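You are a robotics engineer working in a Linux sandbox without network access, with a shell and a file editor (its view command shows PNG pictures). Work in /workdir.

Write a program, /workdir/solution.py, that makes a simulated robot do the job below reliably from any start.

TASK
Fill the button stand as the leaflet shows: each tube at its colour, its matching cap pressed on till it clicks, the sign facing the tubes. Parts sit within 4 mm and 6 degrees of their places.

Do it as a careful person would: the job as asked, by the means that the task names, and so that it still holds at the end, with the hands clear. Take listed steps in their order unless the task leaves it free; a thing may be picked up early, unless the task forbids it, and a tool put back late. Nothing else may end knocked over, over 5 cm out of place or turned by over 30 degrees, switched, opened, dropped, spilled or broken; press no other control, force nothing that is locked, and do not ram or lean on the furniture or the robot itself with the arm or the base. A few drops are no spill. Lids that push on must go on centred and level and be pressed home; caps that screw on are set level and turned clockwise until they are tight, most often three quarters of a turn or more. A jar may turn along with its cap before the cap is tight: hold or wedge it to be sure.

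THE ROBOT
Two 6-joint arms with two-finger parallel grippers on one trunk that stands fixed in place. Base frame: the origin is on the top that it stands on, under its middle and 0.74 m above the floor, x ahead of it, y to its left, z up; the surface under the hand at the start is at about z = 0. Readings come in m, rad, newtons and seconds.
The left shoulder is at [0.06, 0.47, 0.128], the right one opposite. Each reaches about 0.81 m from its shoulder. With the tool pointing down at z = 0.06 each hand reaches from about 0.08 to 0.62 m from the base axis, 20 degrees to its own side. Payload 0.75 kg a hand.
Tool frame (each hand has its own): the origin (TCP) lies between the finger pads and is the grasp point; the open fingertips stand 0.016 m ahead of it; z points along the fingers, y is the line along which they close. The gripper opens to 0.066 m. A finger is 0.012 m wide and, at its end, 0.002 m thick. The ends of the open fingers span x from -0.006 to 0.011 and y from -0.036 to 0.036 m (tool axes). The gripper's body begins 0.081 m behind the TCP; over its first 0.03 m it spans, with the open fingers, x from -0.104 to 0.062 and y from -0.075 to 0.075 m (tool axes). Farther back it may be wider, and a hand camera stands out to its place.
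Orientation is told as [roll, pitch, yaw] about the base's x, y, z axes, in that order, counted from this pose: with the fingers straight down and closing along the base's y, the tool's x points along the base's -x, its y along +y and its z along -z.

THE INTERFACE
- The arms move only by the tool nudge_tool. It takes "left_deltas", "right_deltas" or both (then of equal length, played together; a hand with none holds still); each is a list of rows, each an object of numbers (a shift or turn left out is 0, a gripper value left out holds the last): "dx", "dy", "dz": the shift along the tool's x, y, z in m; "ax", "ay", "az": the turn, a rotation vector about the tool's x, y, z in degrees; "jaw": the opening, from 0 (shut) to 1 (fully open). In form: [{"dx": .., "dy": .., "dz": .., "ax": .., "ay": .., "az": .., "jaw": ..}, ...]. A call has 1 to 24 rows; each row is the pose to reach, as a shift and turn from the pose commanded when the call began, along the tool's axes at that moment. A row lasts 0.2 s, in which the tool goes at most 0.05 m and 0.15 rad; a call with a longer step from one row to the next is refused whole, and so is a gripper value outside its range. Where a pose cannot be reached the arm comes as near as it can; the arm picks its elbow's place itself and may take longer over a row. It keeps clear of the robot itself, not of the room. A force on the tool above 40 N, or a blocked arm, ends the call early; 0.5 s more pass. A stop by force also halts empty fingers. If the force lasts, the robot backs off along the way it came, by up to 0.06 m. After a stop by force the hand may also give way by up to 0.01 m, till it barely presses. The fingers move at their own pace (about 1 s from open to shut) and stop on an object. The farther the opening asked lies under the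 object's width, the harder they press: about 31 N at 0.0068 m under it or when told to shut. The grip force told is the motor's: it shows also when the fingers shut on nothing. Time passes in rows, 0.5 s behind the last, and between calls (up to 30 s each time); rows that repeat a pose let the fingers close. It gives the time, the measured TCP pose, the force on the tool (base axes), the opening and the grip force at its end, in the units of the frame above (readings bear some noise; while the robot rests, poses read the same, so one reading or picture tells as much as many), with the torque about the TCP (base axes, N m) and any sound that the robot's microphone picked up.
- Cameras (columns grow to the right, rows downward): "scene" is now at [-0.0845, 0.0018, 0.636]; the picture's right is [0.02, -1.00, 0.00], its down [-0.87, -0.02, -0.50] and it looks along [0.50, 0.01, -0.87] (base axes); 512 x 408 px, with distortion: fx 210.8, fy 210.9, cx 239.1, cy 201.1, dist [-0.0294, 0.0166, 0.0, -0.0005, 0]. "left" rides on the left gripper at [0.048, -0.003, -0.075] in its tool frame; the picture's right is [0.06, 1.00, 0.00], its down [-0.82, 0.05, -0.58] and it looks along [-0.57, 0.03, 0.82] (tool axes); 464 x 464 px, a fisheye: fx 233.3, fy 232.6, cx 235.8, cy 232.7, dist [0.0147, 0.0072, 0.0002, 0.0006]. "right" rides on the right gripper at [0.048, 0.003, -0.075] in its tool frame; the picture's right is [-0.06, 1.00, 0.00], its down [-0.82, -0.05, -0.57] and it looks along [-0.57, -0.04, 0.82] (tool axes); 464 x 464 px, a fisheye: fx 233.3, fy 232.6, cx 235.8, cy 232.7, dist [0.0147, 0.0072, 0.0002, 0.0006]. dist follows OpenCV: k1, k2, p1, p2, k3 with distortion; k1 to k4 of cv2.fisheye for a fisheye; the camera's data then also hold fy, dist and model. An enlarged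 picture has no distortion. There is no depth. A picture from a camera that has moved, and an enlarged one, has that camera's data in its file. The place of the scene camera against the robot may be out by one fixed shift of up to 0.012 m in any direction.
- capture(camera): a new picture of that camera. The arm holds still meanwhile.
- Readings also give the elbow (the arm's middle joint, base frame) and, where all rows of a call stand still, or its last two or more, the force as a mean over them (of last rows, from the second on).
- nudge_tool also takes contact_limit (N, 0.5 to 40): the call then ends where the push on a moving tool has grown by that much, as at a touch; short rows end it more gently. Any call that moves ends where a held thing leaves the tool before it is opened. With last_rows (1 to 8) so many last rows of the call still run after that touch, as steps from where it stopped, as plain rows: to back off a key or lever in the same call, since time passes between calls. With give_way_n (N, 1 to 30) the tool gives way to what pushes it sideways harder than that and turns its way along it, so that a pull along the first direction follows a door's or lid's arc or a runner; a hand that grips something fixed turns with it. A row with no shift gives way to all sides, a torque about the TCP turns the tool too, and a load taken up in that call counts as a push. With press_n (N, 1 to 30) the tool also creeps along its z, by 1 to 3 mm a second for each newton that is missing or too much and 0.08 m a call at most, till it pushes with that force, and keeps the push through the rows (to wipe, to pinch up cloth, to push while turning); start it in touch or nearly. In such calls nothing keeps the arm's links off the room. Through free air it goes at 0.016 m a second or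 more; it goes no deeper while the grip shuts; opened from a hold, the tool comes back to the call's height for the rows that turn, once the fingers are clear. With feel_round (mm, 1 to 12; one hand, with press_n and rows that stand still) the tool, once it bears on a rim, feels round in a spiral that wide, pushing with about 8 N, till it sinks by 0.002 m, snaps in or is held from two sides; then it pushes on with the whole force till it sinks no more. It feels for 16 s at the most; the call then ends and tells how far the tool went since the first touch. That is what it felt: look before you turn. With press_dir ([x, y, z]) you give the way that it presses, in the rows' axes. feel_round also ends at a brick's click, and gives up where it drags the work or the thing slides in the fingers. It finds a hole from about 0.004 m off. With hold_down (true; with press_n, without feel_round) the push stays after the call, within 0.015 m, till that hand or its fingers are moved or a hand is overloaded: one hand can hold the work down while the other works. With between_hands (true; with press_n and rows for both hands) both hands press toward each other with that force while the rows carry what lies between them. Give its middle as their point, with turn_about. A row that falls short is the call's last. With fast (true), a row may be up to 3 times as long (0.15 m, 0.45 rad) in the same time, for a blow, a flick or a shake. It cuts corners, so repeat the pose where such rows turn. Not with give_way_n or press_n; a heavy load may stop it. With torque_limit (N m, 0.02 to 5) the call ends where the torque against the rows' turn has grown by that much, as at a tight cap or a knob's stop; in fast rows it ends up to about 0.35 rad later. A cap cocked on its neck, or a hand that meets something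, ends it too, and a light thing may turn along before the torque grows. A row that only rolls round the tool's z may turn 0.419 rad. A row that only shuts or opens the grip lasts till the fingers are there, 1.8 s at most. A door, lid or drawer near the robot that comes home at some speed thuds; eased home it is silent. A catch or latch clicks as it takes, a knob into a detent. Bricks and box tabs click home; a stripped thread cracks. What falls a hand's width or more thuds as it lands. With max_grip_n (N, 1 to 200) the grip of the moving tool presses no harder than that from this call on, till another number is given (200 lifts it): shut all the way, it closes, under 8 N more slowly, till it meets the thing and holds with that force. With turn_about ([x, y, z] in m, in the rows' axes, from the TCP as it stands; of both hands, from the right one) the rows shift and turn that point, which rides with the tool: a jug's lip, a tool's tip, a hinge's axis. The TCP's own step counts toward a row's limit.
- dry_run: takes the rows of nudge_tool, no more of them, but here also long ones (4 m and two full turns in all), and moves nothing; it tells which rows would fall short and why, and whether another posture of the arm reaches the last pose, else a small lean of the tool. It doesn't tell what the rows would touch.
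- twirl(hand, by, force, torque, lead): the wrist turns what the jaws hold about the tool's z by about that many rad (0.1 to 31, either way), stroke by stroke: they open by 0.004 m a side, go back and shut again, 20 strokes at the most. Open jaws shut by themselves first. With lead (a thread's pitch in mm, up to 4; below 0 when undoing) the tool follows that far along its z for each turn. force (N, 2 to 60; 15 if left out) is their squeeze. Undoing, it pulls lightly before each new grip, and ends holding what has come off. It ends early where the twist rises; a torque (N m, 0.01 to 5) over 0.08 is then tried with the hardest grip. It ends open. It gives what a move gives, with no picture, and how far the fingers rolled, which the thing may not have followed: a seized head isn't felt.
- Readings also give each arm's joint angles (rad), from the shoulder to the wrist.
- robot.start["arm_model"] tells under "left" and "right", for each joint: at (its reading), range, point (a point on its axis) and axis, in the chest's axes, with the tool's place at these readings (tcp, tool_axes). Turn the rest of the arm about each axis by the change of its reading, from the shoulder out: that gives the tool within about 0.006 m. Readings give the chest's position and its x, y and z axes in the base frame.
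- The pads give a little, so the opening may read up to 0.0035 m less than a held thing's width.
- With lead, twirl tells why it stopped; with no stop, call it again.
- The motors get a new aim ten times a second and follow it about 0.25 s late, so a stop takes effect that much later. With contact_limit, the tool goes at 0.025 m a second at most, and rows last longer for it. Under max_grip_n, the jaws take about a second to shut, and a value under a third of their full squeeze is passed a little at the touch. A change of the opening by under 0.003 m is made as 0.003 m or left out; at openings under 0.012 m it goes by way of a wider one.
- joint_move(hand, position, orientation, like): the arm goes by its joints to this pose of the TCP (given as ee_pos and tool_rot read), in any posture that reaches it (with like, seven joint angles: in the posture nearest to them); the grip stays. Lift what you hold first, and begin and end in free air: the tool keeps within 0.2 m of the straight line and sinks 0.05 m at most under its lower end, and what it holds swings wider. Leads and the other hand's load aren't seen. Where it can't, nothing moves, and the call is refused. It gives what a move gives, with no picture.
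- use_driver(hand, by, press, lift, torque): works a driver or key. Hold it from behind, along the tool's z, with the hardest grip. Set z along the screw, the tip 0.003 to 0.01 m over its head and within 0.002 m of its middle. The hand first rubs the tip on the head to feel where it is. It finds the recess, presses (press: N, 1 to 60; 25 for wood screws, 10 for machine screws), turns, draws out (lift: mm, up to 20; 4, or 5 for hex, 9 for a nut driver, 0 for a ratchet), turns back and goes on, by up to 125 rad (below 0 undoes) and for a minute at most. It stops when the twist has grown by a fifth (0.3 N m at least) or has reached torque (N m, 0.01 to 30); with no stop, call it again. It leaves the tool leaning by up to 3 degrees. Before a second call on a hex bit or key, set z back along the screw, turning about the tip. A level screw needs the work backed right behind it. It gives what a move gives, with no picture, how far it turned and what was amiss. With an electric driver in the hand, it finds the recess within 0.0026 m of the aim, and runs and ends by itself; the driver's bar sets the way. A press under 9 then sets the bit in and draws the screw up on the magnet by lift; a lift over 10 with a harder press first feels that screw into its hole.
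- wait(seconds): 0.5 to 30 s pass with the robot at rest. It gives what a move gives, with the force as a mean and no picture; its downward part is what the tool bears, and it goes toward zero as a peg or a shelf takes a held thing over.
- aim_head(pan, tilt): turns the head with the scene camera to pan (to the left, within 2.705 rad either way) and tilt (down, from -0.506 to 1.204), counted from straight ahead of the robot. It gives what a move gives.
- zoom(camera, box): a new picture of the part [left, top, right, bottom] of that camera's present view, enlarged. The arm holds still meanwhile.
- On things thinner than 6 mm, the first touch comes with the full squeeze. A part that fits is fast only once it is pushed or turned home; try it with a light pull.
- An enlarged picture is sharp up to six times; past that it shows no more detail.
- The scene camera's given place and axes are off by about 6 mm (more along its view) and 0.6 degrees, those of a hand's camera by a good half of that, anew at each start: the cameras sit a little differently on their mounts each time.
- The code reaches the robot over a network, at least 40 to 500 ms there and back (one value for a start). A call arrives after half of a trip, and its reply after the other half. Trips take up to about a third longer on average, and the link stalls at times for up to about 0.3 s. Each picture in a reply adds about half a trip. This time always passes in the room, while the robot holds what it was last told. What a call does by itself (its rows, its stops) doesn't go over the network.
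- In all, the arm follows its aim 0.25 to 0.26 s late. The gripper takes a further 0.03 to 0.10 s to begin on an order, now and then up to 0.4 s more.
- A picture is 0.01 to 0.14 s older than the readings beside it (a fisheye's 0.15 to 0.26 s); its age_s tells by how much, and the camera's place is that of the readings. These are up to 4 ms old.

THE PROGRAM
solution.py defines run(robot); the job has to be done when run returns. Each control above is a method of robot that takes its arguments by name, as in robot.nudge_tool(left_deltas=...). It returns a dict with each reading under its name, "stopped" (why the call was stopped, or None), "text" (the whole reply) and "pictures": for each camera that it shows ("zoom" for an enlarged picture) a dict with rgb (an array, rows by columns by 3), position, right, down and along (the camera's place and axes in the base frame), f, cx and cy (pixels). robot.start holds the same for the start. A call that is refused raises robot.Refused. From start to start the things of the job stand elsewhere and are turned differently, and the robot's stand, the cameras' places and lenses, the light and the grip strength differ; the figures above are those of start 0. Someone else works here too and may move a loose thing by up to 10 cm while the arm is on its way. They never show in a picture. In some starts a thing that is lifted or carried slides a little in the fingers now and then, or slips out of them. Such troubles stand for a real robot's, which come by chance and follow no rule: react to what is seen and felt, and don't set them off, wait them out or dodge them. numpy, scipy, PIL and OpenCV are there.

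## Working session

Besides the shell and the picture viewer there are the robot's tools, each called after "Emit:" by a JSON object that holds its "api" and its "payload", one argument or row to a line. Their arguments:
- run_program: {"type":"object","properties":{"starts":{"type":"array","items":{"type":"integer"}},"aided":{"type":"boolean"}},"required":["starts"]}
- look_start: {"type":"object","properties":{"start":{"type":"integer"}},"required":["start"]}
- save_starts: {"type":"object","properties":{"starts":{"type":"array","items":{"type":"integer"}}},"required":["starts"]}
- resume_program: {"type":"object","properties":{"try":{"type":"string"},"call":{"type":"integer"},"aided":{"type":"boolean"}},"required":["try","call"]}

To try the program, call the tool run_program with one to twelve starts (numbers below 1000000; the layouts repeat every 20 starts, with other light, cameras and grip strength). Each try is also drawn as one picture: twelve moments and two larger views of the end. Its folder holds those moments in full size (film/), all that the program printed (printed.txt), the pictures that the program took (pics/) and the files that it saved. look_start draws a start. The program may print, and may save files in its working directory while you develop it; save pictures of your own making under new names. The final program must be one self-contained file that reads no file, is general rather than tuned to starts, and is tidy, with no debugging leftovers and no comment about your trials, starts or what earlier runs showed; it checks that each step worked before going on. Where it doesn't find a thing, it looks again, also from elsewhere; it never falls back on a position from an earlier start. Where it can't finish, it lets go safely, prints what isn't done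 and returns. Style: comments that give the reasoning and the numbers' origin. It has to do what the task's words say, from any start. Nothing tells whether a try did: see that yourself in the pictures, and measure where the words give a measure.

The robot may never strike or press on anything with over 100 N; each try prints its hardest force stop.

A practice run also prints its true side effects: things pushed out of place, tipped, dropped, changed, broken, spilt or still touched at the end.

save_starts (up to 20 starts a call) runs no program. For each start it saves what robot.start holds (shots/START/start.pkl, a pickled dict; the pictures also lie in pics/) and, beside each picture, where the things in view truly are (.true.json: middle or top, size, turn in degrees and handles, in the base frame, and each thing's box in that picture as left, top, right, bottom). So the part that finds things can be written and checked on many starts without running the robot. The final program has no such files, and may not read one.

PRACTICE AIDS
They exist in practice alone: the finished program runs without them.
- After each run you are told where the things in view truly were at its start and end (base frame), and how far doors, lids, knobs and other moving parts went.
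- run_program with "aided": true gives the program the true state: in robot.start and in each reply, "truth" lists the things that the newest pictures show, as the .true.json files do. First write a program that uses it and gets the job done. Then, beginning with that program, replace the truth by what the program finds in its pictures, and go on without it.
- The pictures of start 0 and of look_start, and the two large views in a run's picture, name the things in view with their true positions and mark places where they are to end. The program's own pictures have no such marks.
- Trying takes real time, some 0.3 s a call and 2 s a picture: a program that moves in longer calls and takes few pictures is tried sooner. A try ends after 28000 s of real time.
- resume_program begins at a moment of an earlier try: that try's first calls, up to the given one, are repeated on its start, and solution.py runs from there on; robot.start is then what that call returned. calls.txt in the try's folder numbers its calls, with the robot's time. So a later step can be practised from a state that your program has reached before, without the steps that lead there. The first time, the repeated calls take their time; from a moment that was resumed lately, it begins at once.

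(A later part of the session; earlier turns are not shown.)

```bash
cd /workdir && cat src/p2_fit.py src/p3_things.py
```

```text
# ---------------------------------------------------------------- laying models of things over pictures

def label_set(*labels):
    return np.isin(LABELS, labels)


ANY = label_set(*LABELS)
OUTLINE = np.zeros(3)  # in place of a colour step: the outermost edge, whichever way its step goes


class Edges:
    """Points on a thing's visible edges, in its own frame.

    Each has the edge's direction, the way out of the face that it bounds, and its looks: the colour step
    expected across it (inside minus outside) and the labels allowed on its two sides.
    """

    def __init__(self):
        self.parts = []

    def add(self, points, along, outward, step, inside=ANY, outside=ANY):
        self.parts.append([np.broadcast_to(a, (len(points), np.shape(a)[-1]))
                           for a in (points, along, outward, unit(step), inside, outside)])

    def line(self, a, b, outward, spacing, *looks):
        a, b = np.array(a, float), np.array(b, float)
        n = max(2, int(length(b - a) / spacing))
        self.add(a + (b - a) * ((np.arange(n) + 1.0) / (n + 1))[:, None], unit(b - a), outward, *looks)

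    def rectangle(self, centre, a, b, spacing, *looks):
        """The rectangle that reaches from the centre by the vectors a and b, either way."""
        for out, along in ((a, b), (-a, b), (b, a), (-b, a)):
            self.line(centre + out - along, centre + out + along, unit(out), spacing, *looks)

    def arc(self, centre, radius, outward, *looks):
        self.add(centre + radius * outward, np.cross(Z, outward), outward, *looks)

    def cylinder(self, eye, radius, bottom, top, *looks):
        """The outline of a cylinder about z: its near side shows its foot, its far side its top."""
        out = radial(around(48))
        near = out @ eye > radius
        self.arc(bottom * Z, radius, out[near], *looks)
        self.arc(top * Z, radius, out[~near], *looks)
        if near.any() and top - bottom > 0.01:
            for side in radial(bearing(eye) + np.array([-1, 1]) * np.arccos(radius / length(eye[:2]))):
                self.line(radius * side + bottom * Z, radius * side + top * Z, side, 0.003, *looks)

    def arrays(self):
        return [np.concatenate(column) for column in zip(*self.parts)]


def match_edges(pic, T, edges, reach):
    """Seeks each edge point up to reach pixels across its edge; T is the model's pose in the camera's frame.

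    Gives the points that were found, their pixels, the directions across, and how many were in view.
    """
    points, along, outward, step, inside, outside = edges.arrays()
    uv, ahead, out = (pic.pixels(apply(T, points + 1e-4 * d)) for d in (0, along, outward))
    tangent = unit(ahead - uv)
    normal = tangent[:, ::-1] * [1, -1]
    normal *= np.sign(np.sum((out - uv) * normal, 1))[:, None]
    offsets = np.arange(-reach - 1.5, reach + 1.6, 0.5)
    grid = uv[:, None] + offsets[:, None] * normal[:, None]
    signed = step.any(1)[:, None]
    stride = tangent * np.where(signed, 0.7, 1.4)  # faint outlines are averaged over a longer stretch
    profile = np.mean([pic.sample(grid + k * stride[:, None]) for k in range(-2, 3)], 0)
    change, offsets, grid = profile[:, :-4] - profile[:, 4:], offsets[2:-2], grid[:, 2:-2]
    drop = np.where(signed, np.einsum("nkc,nc->nk", change, step), length(change))
    rows = np.arange(len(uv))
    floor = np.where(signed, 0.035, max(0.016, 1.5 * pic.grain))
    fit = (inside[rows[:, None], pic.label_at(grid - 2.5 * normal[:, None])]
           & outside[rows[:, None], pic.label_at(grid + 2.5 * normal[:, None])] & (drop > floor))
    fit[:, 1:-1] &= (drop[:, 1:-1] >= drop[:, :-2]) & (drop[:, 1:-1] > drop[:, 2:])
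    fit[:, [0, -1]] = False
    merit = fit * np.where(signed, drop * np.exp(-0.5 * (offsets / reach) ** 2),
                           np.minimum(drop, 2.2 * floor) * (2 + offsets / reach))
    best = np.clip(merit.argmax(1), 1, len(offsets) - 2)
    a, b, c = (drop[rows, best + k] for k in (-1, 0, 1))
    shift = offsets[best] + 0.25 * (a - c) / np.minimum(a - 2 * b + c, -1e-6)  # the top of a parabola
    seen = pic.shows(uv, 4) & (apply(T, points)[:, 2] > 0.01)
    found = seen & fit.any(1)
    return points[found], (uv + shift[:, None] * normal)[found], normal[found], seen.sum()


class Fit:
    """Finds unknowns x (before the pictures: zero, with covariance cov) that lay models' edges on the pictures'.

    Each view is (picture, edges_of, place): place(x) is the model's pose in the camera's frame, and edges_of(eye)
    gives the edges that show from the eye's position in the model's frame. False matches get little weight.
    """

    def __init__(self, views, cov, start, reaches=(6, 4, 2.5, 2)):
        prior, x = inv(cov), np.array(start, float)
        for reach in reaches:
            self.matches = [match_edges(pic, place(x), edges_of(inv(place(x))[:3, 3]), reach)
                            for pic, edges_of, place in views]

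            def misses(x):
                return np.concatenate([np.sum((pic.pixels(apply(place(x), points)) - uv) * normal, 1)
                                       for (pic, _, place), (points, uv, normal, _) in zip(views, self.matches)])

            for scale in (0.6, 0.4, 0.3):
                r = misses(x)
                J = np.stack([(misses(x + 1e-6 * e) - r) / 1e-6 for e in np.eye(len(x))], 1)
                weight = 1 / (1 + (r / (scale * reach)) ** 2) ** 2
                information = J.T @ (J * weight[:, None]) + prior
                x = x - np.linalg.solve(information, J.T @ (weight * r) + prior @ x)
        self.x, self.cov = x, inv(information)
        self.hits = int(np.sum(np.abs(misses(x)) < 1))
        self.share = self.hits / max(1, sum(match[3] for match in self.matches))


def search(merit, cov, rounds=7, n=300):
    """Coarse alignment: draws unknowns by their covariance, then again and again round the best of them."""
    rng = np.random.default_rng(0)
    prior, mean, spread = inv(cov), np.zeros(len(cov)), 2 * cov
    for k in range(rounds):
        x = rng.multivariate_normal(mean, spread, 4 * n if k == 0 else n)
        x[0] = mean
        best = x[np.argsort(0.5 * np.einsum("ni,ij,nj->n", x, prior, x) - merit(x))[:n // 10]]
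        mean, spread = best[:8].mean(0), 1.2 * np.cov(best.T)
    return best[0]


def doubts(mm, degrees):
    """The covariance of a twist whose shifts and turns are each uncertain by that much."""
    return np.diag(np.maximum(np.r_[np.multiply(mm, 0.001), np.radians(degrees)], 1e-5) ** 2)


# ---------------------------------------------------------------- the things (all sizes measured in the pictures)

DOWN = np.diag([-1.0, 1.0, -1.0])
PAD = 0.004 * X  # the middle of a fingertip lies this far off the TCP


def attitude(heading, tilt):
    """Tool axes with the fingers down, leaning out by tilt toward heading, and closing across that heading."""
    return turn(Z, heading) @ turn(Y, -tilt) @ DOWN


def pinch(point, heading, tilt, depth):
    """A thing's pose in the tool frame when its point lies between the pads, that far behind the fingertips."""
    return inv(pose(point, attitude(heading, tilt)) @ pose((depth - 0.016) * Z - PAD))


def box_skin(low, high, spacing):
    axes = [np.linspace(a, b, int(np.ceil((b - a) / spacing)) + 1) for a, b in zip(low, high)]
    points = np.stack(np.meshgrid(*axes), -1).reshape(-1, 3)
    return points[np.any(np.isclose(points, low) | np.isclose(points, high), axis=1)]


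class Solid:
    """A box, or a cylinder about z, that stands on the origin of T and reaches by half along x and y."""

    def __init__(self, T, half, height, is_round=False):
        self.T, self.is_round = T @ pose(height / 2 * Z), is_round
        self.half = np.r_[half, height / 2]

    def distance(self, points):
        q = np.abs(apply(inv(self.T), points))
        if self.is_round:
            q[..., 0], q[..., 1] = np.hypot(q[..., 0], q[..., 1]), 0
        q -= self.half
        return length(np.maximum(q, 0)) + np.minimum(q.max(-1), 0)


class Thing:
    """T is its pose in the base frame. merit(pic, T) tells roughly how well a picture shows it at the poses T
    of the camera's frame, and edges(eye) what an exact fit goes by."""

    T = None
    pivot = np.zeros(3)
    least_hits = 40

    def align(self, pic, T, cov, pivot=None, merit=None):
        """The pose near T, uncertain by cov about the pivot, at which the picture shows it; None if it doesn't."""
        P = pose(self.pivot if pivot is None else pivot)
        before, after = inv(pic.T) @ T @ P, inv(P)

        def place(x):
            return before @ twist(x) @ after

        fit = Fit([(pic, self.edges, place)], cov, search(lambda x: (merit or self.merit)(pic, place(x)), cov))
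        return pic.T @ place(fit.x) if fit.hits >= self.least_hits and self.shows(pic, place(fit.x)) else None

    def shows(self, pic, T):
        return True


class Stand(Thing):
    """Its frame lies in the middle of its top, x along the row of holes, y toward the slot."""

    name, least_hits = "stand", 70
    HALF, HEIGHT = np.array([0.125, 0.055]), 0.040
    HOLES, HOLE_RADIUS, HOLE_DEPTH = np.array([[x, -0.012, 0] for x in (-0.087, -0.029, 0.029, 0.087)]), 0.018, 0.026
    MARKS, MARK_HALF = HOLES * X - 0.043 * Y, (0.017 * X, 0.007 * Y)
    SLOT, SLOT_HALF = 0.039 * Y, (0.0715 * X, 0.0035 * Y)
    colours = None  # of the marks, along x

    def solids(self):
        return [Solid(raised(self.T, -self.HEIGHT), self.HALF, self.HEIGHT)]

    def edges(self, eye):
        edges, wood = Edges(), label_set(WOOD)
        for hole, mark, colour in zip(self.HOLES, self.MARKS, self.colours):
            edges.arc(hole, self.HOLE_RADIUS, radial(around(32)), -LUMA, label_set(HOLLOW, SHADE, WOOD), wood)
            edges.rectangle(mark, *self.MARK_HALF, 0.003, TINT[colour] - TINT[WOOD], label_set(colour), wood)
        edges.rectangle(self.SLOT, *self.SLOT_HALF, 0.004, -LUMA, label_set(HOLLOW, SHADE, BLACK), wood)
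        a, b = self.HALF[0] * X, self.HALF[1] * Y
        for out, along in ((a, b), (-a, b), (b, a), (-b, a)):
            if (eye - out) @ unit(out) < -0.005:  # only the far edges stand against the table
                edges.line(out - along, out + along, unit(out), 0.005, X - Z, wood, label_set(GREY))
        return edges

    def merit(self, pic, T):
        cross = np.array([[0, 0, 0], X, -X, Y, -Y])
        wood = [[x, y, 0] for x in np.linspace(-0.116, 0.116, 9) for y in (0.018, 0.05)]
        wood += [[x, y, 0] for x in np.linspace(-0.116, 0.116, 5) for y in (-0.012, -0.046)]
        beyond = [[x, y, 0] for x in np.linspace(-0.11, 0.11, 5) for y in (-0.066, 0.066)]
        beyond += [[x, y, 0] for x in (-0.137, 0.137) for y in (-0.04, 0, 0.04)]
        merit = pic.score(T, wood, {WOOD: 1, SHADE: 0.2, GREY: -1.5}) + pic.score(T, beyond, {WOOD: -0.7})
        merit += pic.score(T, self.HOLES[:, None] + 0.011 * cross, {HOLLOW: 1, SHADE: 1, WOOD: -0.3, GREY: -0.5})
        merit += pic.score(T, self.SLOT + np.linspace(-0.06, 0.06, 5)[:, None] * X, {HOLLOW: 0.5, SHADE: 0.5, GREY: -0.5})
        for k, mark in enumerate(self.MARKS):
            gains = dict.fromkeys(range(4) if self.colours is None else [self.colours[k]], 2)
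            merit += pic.score(T, mark + cross * [0.012, 0.004, 0], {**gains, GREY: -0.5})
        return merit


class Leaflet(Thing):
    """Only an obstacle: a white board that leans back. Its frame lies in the middle of its foot, y to the back."""

    name, least_merit = "leaflet", 18
    HALF, SLANT = 0.21, pose(axes=turn(X, np.radians(-28)))

    def solids(self):
        return [Solid(self.T @ self.SLANT @ pose(0.03 * Y), (self.HALF, 0.03), 0.30),
                Solid(self.T @ pose(0.13 * Y), (self.HALF, 0.065), 0.12)]

    def merit(self, pic, T):
        def border(by):
            return ([[x, 0, -by] for x in np.linspace(-0.2, 0.2, 24)]
                    + [[side * (self.HALF + by), 0, z] for side in (-1, 1) for z in np.linspace(0.01, 0.28, 14)])

        return sum(pic.whiter(T @ self.SLANT, border(-by), border(2 * by)) for by in (0.005, 0.012)) / 2


class Part(Thing):
    """A thing to be put in. WIDTH lies between the fingers, which open by GAPE more to take it. The hand looks
    at it from RISE above the grip. It goes SEAT deep into its place, which is first seen from ENTRY above."""

    done = False

    @property
    def least_opening(self):
        return min(0.7 * self.WIDTH, self.WIDTH - 0.0035)


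class RoundPart(Part):
    """A tube or a cap. Its frame lies in the middle of its underside, and a coloured button shows on top."""

    BUTTON, GAPE, TURN_DOUBT = 0.0125, 0.022, 0
    turns = pose(axes=turn(Z, around(24)))

    def __init__(self, colour):
        self.colour, self.name = colour, f"{COLOURS[colour]} {type(self).__name__.lower()}"
        self.pivot = self.TOP * Z

    def solids(self):
        return [Solid(self.T, (self.RADIUS, self.RADIUS), self.HEIGHT, True)]

    def skin(self):
        return np.concatenate([self.RADIUS * radial(around(10)) + z * Z for z in np.arange(0, self.HEIGHT, 0.018)])

    def grips(self):
        """Poses in the tool frame, and their costs: a tilted hand reaches farther, but sees the top less well."""
        tilts = np.radians([4, 11, 18, 24, 29])
        return np.array([pinch(self.GRIP * Z, 0, tilt, self.DEPTH) for tilt in tilts]), 6 * (tilts - 0.15) ** 2

    def ring(self, pic, T, radius, gains):
        return pic.score(T, self.TOP * Z + radius * radial(around(12)), gains)

    def button_merit(self, pic, T):
        return sum(self.ring(pic, T, radius, {self.colour: gain})
                   for radius, gain in ((0.006, 0.5), (0.0105, 0.5), (0.015, -0.4), (0.02, -0.2)))

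    def white_ring(self, pic, T):
        out = radial(around(12))
        return pic.whiter(T, 0.016 * out + (self.TOP - 0.003) * Z, 0.026 * out + (self.TOP - 0.003) * Z)

    def shows(self, pic, T):
        return self.ring(pic, T, 0.008, {self.colour: 1}) >= 4


class Tube(RoundPart):
    RADIUS, BORE, HEIGHT, TOP = 0.016, 0.015, 0.090, 0.0855
    WIDTH, GRIP, DEPTH, RISE, SEAT, ENTRY = 0.032, 0.070, 0.014, 0.052, Stand.HOLE_DEPTH, 0.108
    least_merit = 8

    def edges(self, eye):
        edges, out, colour = Edges(), radial(around(48)), label_set(self.colour)
        edges.cylinder(eye, self.RADIUS, 0, self.HEIGHT, OUTLINE, ~label_set(HOLLOW, BLACK))
        # The rim is paler than what shows through the mouth, most of all in the channel that the colour lacks.
        edges.arc(self.HEIGHT * Z, self.BORE, out, -np.eye(3)[TINT[self.colour].argmin()])
        # The top button may lie a millimetre off the axis, so only a few points of its far edge count.
        far = out[::3][out[::3] @ unit(eye * [1, 1, 0]) < -0.2]
        edges.arc(self.TOP * Z, self.BUTTON, far, TINT[self.colour] - 1, colour, ~colour)
        return edges

    def merit(self, pic, T):
        """The stack of buttons makes the clear tube busy with edges, against plain table or wood."""
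        edges = Edges()
        edges.cylinder(inv(T[0])[:3, 3], self.RADIUS, 0, self.HEIGHT, OUTLINE)
        points, _, outward = edges.arrays()[:3]
        merit = self.button_merit(pic, T)
        for offset, gain in ((-0.004, 0.1), (-0.0005, 0.2), (0.0015, -0.2), (0.004, -0.1)):
            merit += gain * pic.look_up(pic.busy, pic.pixels(apply(T, points + offset * outward)), 0.3).sum(-1)
        return merit

    def far_merit(self, pic, T):
        """From afar a tube is a button without a white ring, with a dull stack under it."""
        return (self.button_merit(pic, T) - 0.5 * self.white_ring(pic, T)
                + pic.score(T, np.linspace(0.03, 0.06, 4)[:, None] * Z, {WOOD: -0.5}))


class Cap(RoundPart):
    RADIUS, BODY, HEIGHT, TOP = 0.019, 0.016, 0.0194, 0.0194
    WIDTH, GRIP, DEPTH, RISE, SEAT, ENTRY = 0.038, 0.0105, 0.007, 0.04, 0.014, 0.065
    least_hits, least_merit = 25, 13

    def edges(self, eye):
        edges, colour = Edges(), label_set(self.colour)
        edges.cylinder(eye, self.BUTTON, self.BODY, self.TOP, TINT[self.colour] - 1.3, colour, ~colour)
        edges.cylinder(eye, self.RADIUS, 0, self.BODY, OUTLINE)
        return edges

    def merit(self, pic, T):
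        return self.button_merit(pic, T)

    def far_merit(self, pic, T):
        return self.button_merit(pic, T) + 0.5 * self.white_ring(pic, T)


class Sign(Part):
    """A dark green board with wooden edges. Its frame lies in the middle of its lower edge; the print faces -y."""

    name, least_merit = "sign", 20
    HALF, HEIGHT, IN_HOLDER = 0.070, 0.160, 0.005
    WIDTH, GAPE, RISE, SEAT, ENTRY, TURN_DOUBT = 0.004, 0.03, 0.045, 0.025, 0.05, 2
    turns, pivot = pose()[None], 0.1 * Z

    def solids(self):
        return [Solid(self.T, (self.HALF, self.WIDTH / 2), self.HEIGHT)]

    def skin(self):
        return box_skin([-self.HALF, -0.002, 0], [self.HALF, 0.002, self.HEIGHT], 0.018)

    def grips(self):
        """Poses in the tool frame, and their costs. The hand may lean along the board to reach farther.

        It grips the top edge, best near the middle, with its camera out past one end, to see that lower corner.
        """
        grips, costs = [], []
        for heading in (0, np.pi):
            for tilt in np.radians([-10, 0, 10, 20, 30, 40, 50, 60, 70]):
                for x in np.linspace(-0.056, 0.028, 7):
                    held = pinch(x * radial(heading) + 0.147 * Z, heading, tilt, 0.009)
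                    past = -x + 0.044 * np.cos(tilt) + 0.082 * np.sin(tilt) - self.HALF
                    if past > 0.012 and Solid(held, (self.HALF, 0.08), self.HEIGHT).distance(BODY).min() > 0.01:
                        grips.append(held)
                        costs.append(100 * x**2 + 0.3 * tilt**2 + strain(past, 0.035))
        return np.array(grips), np.array(costs)

    def far_merit(self, pic, T):
        """Board along its lower half and up its sides, clear of the lettering, and none round it."""
        xs, zs = np.linspace(-0.064, 0.064, 7), np.linspace(0.034, 0.153, 7)
        board = [[x, 0, z] for x in xs for z in zs if z < 0.08 or z > 0.15 or abs(x) > 0.06]
        beyond = [[x, 0, z] for x in (-0.077, 0.077) for z in zs] + [[x, 0, z] for x in xs for z in (0.168, -0.008)]
        return pic.score(T, board, {BOARD: 1}) + pic.score(T, beyond, {BOARD: -1})

    def edges(self, eye):
        """The outline of the green face that is toward the eye, and of the wooden edges that are."""
        edges, wood, middle = Edges(), label_set(WOOD, SHADE), self.HEIGHT / 2 * Z
        a, b, thick = self.HALF * X, self.HEIGHT / 2 * Z, self.WIDTH / 2 * Y
        facing = np.sign(eye[1]) if abs(eye[1]) > 0.012 else 0
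        if facing:
            edges.rectangle(middle + facing * thick, a, b, 0.004, -LUMA, label_set(BOARD), ~label_set(BOARD, BLACK))
        for out, along in ((a, b), (-a, b), (b, a), (-b, a)):
            if (eye - middle - out) @ out > 0:
                for side in {-1, 1} - {facing}:
                    edges.line(middle + out + side * thick - along, middle + out + side * thick + along, side * Y,
                               0.003, TINT[WOOD] - 0.75, wood)
                for end in (-along, along):
                    if (eye - middle - end) @ end < 0:
                        edges.line(middle + out + end - thick, middle + out + end + thick, unit(end), 0.0008, OUTLINE, wood)
        return edges

    def merit(self, pic, T):
        """A hand that is to grip it sees it edge on, as a wooden strip."""
        top = np.linspace(-0.068, 0.068, 18)[:, None] * X + self.HEIGHT * Z
        end = np.sign(inv(T[0])[0, 3]) * self.HALF * X + np.linspace(0.003, 0.157, 18)[:, None] * Z
        strip, wood = np.concatenate([top, end]), {WOOD: 1, SHADE: 1}
        return pic.score(T, strip, wood) - 0.25 * sum(pic.score(T, strip + y * Y, wood) for y in (-0.008, -0.004, 0.004, 0.008))

    def shows_print(self, pic):
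        """Whether the side toward the camera bears the pale lettering, which lies in a band under the top."""
        band = np.array([[x, 0, z] for x in np.linspace(-0.05, 0.05, 40) for z in np.linspace(0.125, 0.148, 8)])
        return np.mean(pic.sample(pic.project(apply(self.T, band)))[:, 1] > 0.5) > 0.06
```

```bash
cd /workdir && cat src/p4_arm.py src/p5_plan.py
```

```text
# ---------------------------------------------------------------- the arms

# Link lengths, the upper arm's offset angle and the joints' ranges, from robot.start["arm_model"]. The wrist is
# kept bent one way only, clear of the straight pose in which its two roll joints line up.
UPPER, FORE, HAND, BEND = 0.306, 0.300, 0.1997, 0.1974
LOWEST = np.array([-2.9, -1.7, 0.1, -2.9, 0.15, -2.95])
HIGHEST = np.array([2.9, 1.17, 3.0, 2.9, 2.12, 2.95])
REACH = 0.594  # from shoulder to wrist, a little short of the straight arm
FLANGE = turn(Y, np.pi / 2)
OPEN = 0.066


class Setback(Exception):
    """A step didn't work; the job looks at the table again and goes on from what it finds."""


def forward(shoulder, q):
    """The tool's pose at the joint angles q, and each joint's place and axis."""
    R = turn(Z, q[0])
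    elbow = shoulder + UPPER * R @ turn(Y, q[1] + BEND) @ Z
    joints = [(shoulder, Z), (shoulder, R @ Y), (elbow, R @ Y)]
    R = R @ turn(Y, q[1] + q[2] - np.pi / 2)
    wrist = elbow + FORE * R @ X
    for axis, angle in zip((X, Y, X), q[3:]):
        joints.append((wrist, R @ axis))
        R = R @ turn(axis, angle)
    return pose(wrist + HAND * R @ X, R @ FLANGE), joints


def wrist_of(T):
    return T[..., :3, 3] - HAND * T[..., :3, 2]


def backward(shoulder, T):
    """The joint angles for the tool's pose, with the elbow up."""
    w = wrist_of(T) - shoulder
    d = np.clip(length(w), 0.05, UPPER + FORE - 1e-5)
    rise = np.arctan2(w[..., 2], length(w[..., :2]))
    lift = np.pi / 2 - rise - np.arccos((UPPER**2 + d * d - FORE**2) / (2 * UPPER * d)) - BEND
    slope = np.arccos((FORE**2 + d * d - UPPER**2) / (2 * FORE * d)) - rise
    M = turn(Y, -slope) @ turn(Z, -bearing(w)) @ T[..., :3, :3] @ FLANGE.T
    return np.stack([bearing(w), lift, slope + np.pi / 2 - lift, np.arctan2(M[..., 1, 0], -M[..., 2, 0]),
                     np.arccos(np.clip(M[..., 0, 0], -1, 1)), np.arctan2(M[..., 0, 1], M[..., 0, 2])], -1)


def finger_edges(eye=None):
    """The outline of the fully open fingertips as the hand's camera sees it, in the tool frame."""
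    edges, looks = Edges(), (-LUMA, label_set(BLACK), ~label_set(BLACK, BOARD))
    for side in (-1, 1):
        near, far = np.array([0.0093, 0.0336 * side, 0.016]), np.array([-0.0011, 0.0336 * side, 0.016])
        edges.line(near, far, Z, 0.001, *looks)
        edges.line(far, far + [-0.0043, 0, -0.025], -X, 0.001, *looks)
        edges.line(near, near + [0.0043, 0.0135 * side, -0.025], X, 0.001, *looks)
    return edges


class Link:
    """The robot's controls, and the newest readings of any reply."""

    def __init__(self, robot):
        self.robot, self.state = robot, dict(robot.start)

    def call(self, name, **arguments):
        try:
            reply = getattr(self.robot, name)(**arguments)
        except self.robot.Refused as why:
            raise Setback(f"{name} was refused: {why}") from None
        self.state.update(reply)
        return reply

    def capture(self, camera):
        return Picture(self.call("capture", camera=camera)["pictures"][camera])

    def zoom(self, camera, whole, points):
        """An enlarged picture of that part of the picture whole in which the points lie."""
        uv = np.clip(whole.project(points), 0, whole.size - 1)
        centre, half = (uv.max(0) + uv.min(0)) / 2, np.maximum(np.ptp(uv, axis=0) / 2, whole.size / 12)
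        box = np.r_[np.maximum(centre - half, 0), np.minimum(centre + half, whole.size - 1)]
        pic = Picture(self.call("zoom", camera=camera, box=box.astype(int).tolist())["pictures"]["zoom"], whole.white)
        pic.T = whole.T
        return pic


class Arm:
    """One arm, with a running estimate of where its hand truly is.

    The readings are out by millimetres and degrees. A Kalman filter explains that by six joint offsets, a shift of
    the whole arm against the scene camera's frame, and a small rest that holds only near where it was seen.
    """

    LOCAL = doubts([1.5] * 3, [0.4] * 3)

    def __init__(self, link, name):
        self.link, self.name = link, name
        start = link.robot.start
        self.shoulder = np.add(start["chest position"], start["arm_model"][name]["point"][1])
        self.bias = np.zeros(14)
        self.cov = np.diag(np.r_[np.array([0.015] * 3 + [0.04] * 3 + [0.008] * 2) ** 2, np.diag(self.LOCAL)])
        self.mount = inv(self.reading) @ Picture(start["pictures"][name]).T
        self.calibrated = False
        self.load = self.held = None  # the thing in the fingers, and its pose in the tool frame

    def value(self, key):
        return np.array(self.link.state[f"{self.name}_{key}"])

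    @property
    def reading(self):
        return pose(self.value("ee_pos"), Rotation.from_euler("xyz", self.value("tool_rot")).as_matrix() @ DOWN)

    @property
    def tool(self):
        return self.true(self.reading)

    def true(self, reading):
        q = backward(self.shoulder, reading)
        bend = inv(forward(self.shoulder, q)[0]) @ forward(self.shoulder, q + self.bias[:6])[0]
        return pose([*self.bias[6:8], 0]) @ reading @ bend @ twist(self.bias[8:])

    def to_read(self, T):
        """The reading at which the hand is truly at T."""
        reading = T
        for _ in range(3):
            reading = reading @ inv(self.true(reading)) @ T
        return reading

    def slack(self, T):
        """How far within its reach the arm has the poses T, in metres; 0.1 rad of a joint counts as 0.01 m."""
        q = backward(self.shoulder, T)
        return np.minimum(REACH - length(wrist_of(T) - self.shoulder), 0.1 * np.minimum(q - LOWEST, HIGHEST - q).min(-1))

    # ------------------------------------------------ seeing

    def look(self):
        pic = self.link.capture(self.name)
        pic.T = self.tool @ self.mount
        return pic

    def find_fingers(self, pic):
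        """Corrects the camera's place on the hand by where it sees the open fingertips."""
        points, _, outward = finger_edges().arrays()[:3]

        def place(x):
            return inv(self.mount) @ twist(x)

        def merit(x):
            return sum(pic.score(place(x), points + 0.002 * side * outward, {BLACK: -0.3 * side}) for side in (-1, 1))

        cov = doubts([3] * 3, [0.3] * 3)
        fit = Fit([(pic, finger_edges, place)], cov, search(merit, cov), (4, 3, 2))
        if fit.share > 0.7:
            self.mount = inv(twist(fit.x)) @ self.mount
            pic.T = self.tool @ self.mount
        return fit.share > 0.7

    def find_itself(self, pic, stand):
        """Corrects the estimate of the hand's pose by where its camera sees the stand."""
        T, joints = forward(self.shoulder, backward(self.shoulder, self.reading) + self.bias[:6])
        R, seen = T[:3, :3], inv(self.tool) @ stand.T
        by_joint = np.array([np.r_[np.cross(axis, T[:3, 3] - point) @ R, axis @ R] for point, axis in joints]).T
        H = np.hstack([by_joint, np.vstack([R.T[:, :2], np.zeros((3, 2))]), np.eye(6)])

        def place(x):
            return inv(twist(x) @ self.mount) @ seen

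        for leeway in (0, 3):  # the second time, allowing that the stand has been nudged
            cov = self.cov.copy()
            cov[8:, 8:] += leeway**2 * self.LOCAL
            doubt = H @ cov @ H.T
            fit = Fit([(pic, stand.edges, place)], doubt, search(lambda x: stand.merit(pic, place(x)), doubt))
            if fit.hits >= stand.least_hits and fit.share > 0.3:
                gain = cov @ H.T @ inv(doubt)
                self.bias, self.cov = self.bias + gain @ fit.x, cov - gain @ (doubt - fit.cov) @ gain.T
                pic.T = self.tool @ self.mount
                return
        raise Setback(f"the {self.name} hand doesn't see the stand where it was")

    # ------------------------------------------------ moving

    def send(self, readings, jaw=None, **options):
        """Runs rows through the readings. They count from where the hand stands, not from its last command,
        so every move also makes good what the soft joints fell short by before."""
        first = base = self.reading
        for k in range(0, len(readings), 24):
            rows = []
            for T in readings[k:k + 24]:
                v = untwist(inv(base) @ T) * np.repeat([1, 180 / np.pi], 3)
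                rows.append(dict(zip(("dx", "dy", "dz", "ax", "ay", "az"), v.tolist())))
                if jaw is not None:
                    rows[-1]["jaw"] = float(np.clip(jaw / OPEN, 0, 1))
            reply, base = self.link.call("nudge_tool", **{f"{self.name}_deltas": rows}, **options), T
            if reply["stopped"]:
                break
        way = untwist(inv(first) @ self.reading)
        keep = np.exp(-(length(way[:3]) + 0.2 * length(way[3:])) / 0.15)
        fade = np.r_[np.ones(8), np.full(6, keep)]
        self.bias, self.cov = self.bias * fade, self.cov * np.outer(fade, fade)
        self.cov[8:, 8:] += (1 - keep**2) * self.LOCAL
        if self.load is not None and self.value("opening") < self.load.least_opening:
            lost, self.load = self.load, None
            raise Setback(f"the {lost.name} left the fingers")
        if reply["stopped"] and "contact_limit" not in options:
            raise Setback(f"the {self.name} arm was stopped: {reply['stopped']}")
        return reply

    def move(self, *poses, step=0.025, **options):
        """Goes through the true poses on straight lines, by at most step (m) a row, easing in and out."""
        knots = [self.reading] + [self.to_read(T) for T in poses]
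        ways = [untwist(inv(A) @ B) for A, B in zip(knots, knots[1:])]
        marks = np.cumsum([0] + [max(length(w[:3]) / step, length(w[3:]) / min(0.12, 6 * step), 1e-6) for w in ways])
        n = int(np.ceil(marks[-1])) + (2 if marks[-1] > 2 else 0)
        pace = np.minimum(1, (0.5 + np.minimum(np.arange(n), np.arange(n)[::-1])) / 1.5)
        readings = []
        for s in np.cumsum(pace) / pace.sum() * marks[-1]:
            k = min(np.searchsorted(marks, s), len(ways)) - 1
            readings.append(knots[k] @ twist(ways[k] * (s - marks[k]) / (marks[k + 1] - marks[k])))
        return self.send(readings, **options)

    def jaws(self, width):
        return self.send([self.reading], width)

    def settle(self, T, point, tolerance):
        """Brings the point of the tool frame to where the pose T has it, within the tolerance seen from above.

        Friction leaves each joint short on the side it came from. So the hand always ends by the same small loop,
        from above and from one side; the lag is then the same each time, and the next loop makes it good.
        """
        side = np.cross(Z, unit((T[:3, 3] - self.shoulder) * [1, 1, 0]))
        for _ in range(4):
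            self.move(pose(0.012 * Z + 0.008 * side) @ T, raised(T, 0.010), T, step=0.005)
            if length((apply(self.tool, point) - apply(T, point))[:2]) < tolerance:
                break

    def lower(self, depth, force, step=0.003):
        """Goes straight down by depth or till it bears on something with that force, and tells what was heard.

        Joint friction can also end such a move, so it goes on for as long as the hand still sinks.
        """
        goal, heard = self.tool[2, 3] - depth, ""
        for _ in range(5):
            before = self.tool
            reply = self.move(raised(before, goal - before[2, 3]), step=step, contact_limit=force)
            heard += reply["text"]
            if not reply["stopped"] or before[2, 3] - self.tool[2, 3] < 0.0015:
                break
        return heard


# ---------------------------------------------------------------- choosing grips and ways

TABLE = Solid(pose(-0.1 * Z), (2, 2), 0.1)
MAST = [Solid(pose(), (0.055, 0.055), 0.04, True), Solid(pose(-0.01 * X), (0.04, 0.04), 0.7, True)]
# The gripper's body as the robot's data give it, its camera, and the wrist behind it.
BODY = np.concatenate([box_skin([-0.104, -0.075, -0.111], [0.062, 0.075, -0.081], 0.03),
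                       box_skin([0.035, -0.02, -0.09], [0.064, 0.02, -0.062], 0.02),
                       box_skin([-0.06, -0.05, -0.23], [0.045, 0.05, -0.14], 0.05)])


def finger_skin(opening):
    """Points on the fingers: wedges that grow by 0.54 mm in thickness and 0.34 mm in width per mm from the tip."""
    return np.array([[PAD[0] + x * (0.006 + 0.17 * back), side * (opening / 2 + y * min(0.002 + 0.54 * back, 0.042)),
                      0.016 - back]
                     for back in (0, 0.01, 0.02, 0.032, 0.045, 0.06, 0.078)
                     for x in (-1, 0, 1) for y in (0, 1) for side in (-1, 1)])


def hand_skin(opening):
    return np.concatenate([finger_skin(opening), BODY])


def clearance(T, skin, solids):
    """The least distance from the points of the skin, in each of the frames T, to the solids (0.1 m at most)."""
    points, least = apply(T, skin), np.full(len(T), 0.1)
    size = length(skin).max()
    for solid in solids:
        near = solid.distance(T[:, :3, 3]) < size + 0.05
        if near.any():
            least[near] = np.minimum(least[near], solid.distance(points[near]).min(-1))
    return least


def strain(margin, ample):
    """A cost that is zero for an ample margin, one for none, and infinite below that."""
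    return np.where(margin < 0, np.inf, np.maximum(0, 1 - margin / ample) ** 2)


def stance_costs(arm, tools, rise, opening, solids, give):
    """How ill the arm can stand at each of the tool poses, and rise straight up from there by that much."""
    costs = strain(np.minimum(arm.slack(tools), arm.slack(raised(tools, rise))) + give, 0.05)
    able = np.isfinite(costs)
    if able.any():
        skin, T = hand_skin(opening), tools[able]
        gap = np.min([clearance(raised(T, h), skin, solids) for h in (0, rise / 2, rise)], 0)
        roll = backward(arm.shoulder, T)[:, [3, 5]]
        costs[able] += 2 * strain(gap - 0.003 + give, 0.015) + 0.03 * np.sum(roll**2, 1)
    return costs


def best_stances(arm, thing, T, grips, rise, opening, solids, give=0):
    """For each grip, the cost and the tool pose of the best turn in which the arm has the thing at T."""
    tools = T @ thing.turns @ inv(grips)[:, None]
    costs = stance_costs(arm, tools.reshape(-1, 4, 4), rise, opening, solids, give).reshape(tools.shape[:2])
    return costs.min(1), tools[np.arange(len(grips)), costs.argmin(1)]


def chart(arm, T):
    """A tool pose as the wrist's bearing, distance and height from the shoulder, and the tool's heading and tilt.

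    Straight lines in these terms stay within reach, and keep a held thing upright.
    """
    w, heading = wrist_of(T) - arm.shoulder, bearing(T[:3, 1]) - np.pi / 2
    return np.array([bearing(w), length(w[:2]), w[2], wrap(heading - bearing(w)),
                     np.arctan2(T[:3, 2] @ radial(heading), -T[2, 2])])


def unchart(arm, c):
    R = attitude(c[:, 0] + c[:, 3], c[:, 4])
    return pose(arm.shoulder + c[:, 1:2] * radial(c[:, 0]) + c[:, 2:3] * Z + HAND * R[..., 2], R)


def find_way(arm, goal, skin, solids, margin=0.025):
    """Tool poses that lead to the goal: the shortest of many ways over two corners that keeps the margin.

    Toward its ends, which may lie closer to things than that, the margin tapers off.
    """
    ends, scale = np.array([chart(arm, arm.tool), chart(arm, goal)]), np.array([0.45, 1, 1, 0.1, 0.2])
    rng = np.random.default_rng(0)
    n = 400
    detours = rng.uniform([-0.35, -0.2, 0, -1.2, -0.3], [0.35, 0.08, 0.22, 1.2, 0.1], (n, 2, 5))
    detours *= rng.random((n, 2, 5)) < [0.35, 0.55, 0.9, 0.15, 0.1]
    detours[:n // 8, :, [0, 3, 4]] = detours[0] = 0
    corners = np.concatenate([np.tile(ends[:1], (n, 1, 1)), ends + detours, np.tile(ends[1:], (n, 1, 1))], 1)
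    legs = length(np.diff(corners, axis=1) * scale) + 1e-6
    end_tools = unchart(arm, ends)
    end_gaps, end_slack = clearance(end_tools, skin, solids) - 0.003, min(0, arm.slack(end_tools).min() - 0.001)
    best, best_spare = None, -0.012
    for k in np.argsort(legs.sum(1)):
        marks = np.r_[0, np.cumsum(legs[k])]
        s = np.linspace(0, marks[-1], int(marks[-1] / 0.015) + 2)
        tools = unchart(arm, np.stack([np.interp(s, marks, c) for c in corners[k].T], 1))
        if arm.slack(tools).min() < end_slack:
            continue
        need = np.minimum(margin, np.minimum(end_gaps[0] + 0.15 * s, end_gaps[1] + 0.15 * s[::-1]))
        spare = (clearance(tools, skin, solids) - need).min()
        if spare > best_spare:
            best, best_spare = [*tools[1:-1], goal], spare
        if spare >= 0:
            break
    if best is None:
        raise Setback(f"the {arm.name} arm has no free way")
    return best
```

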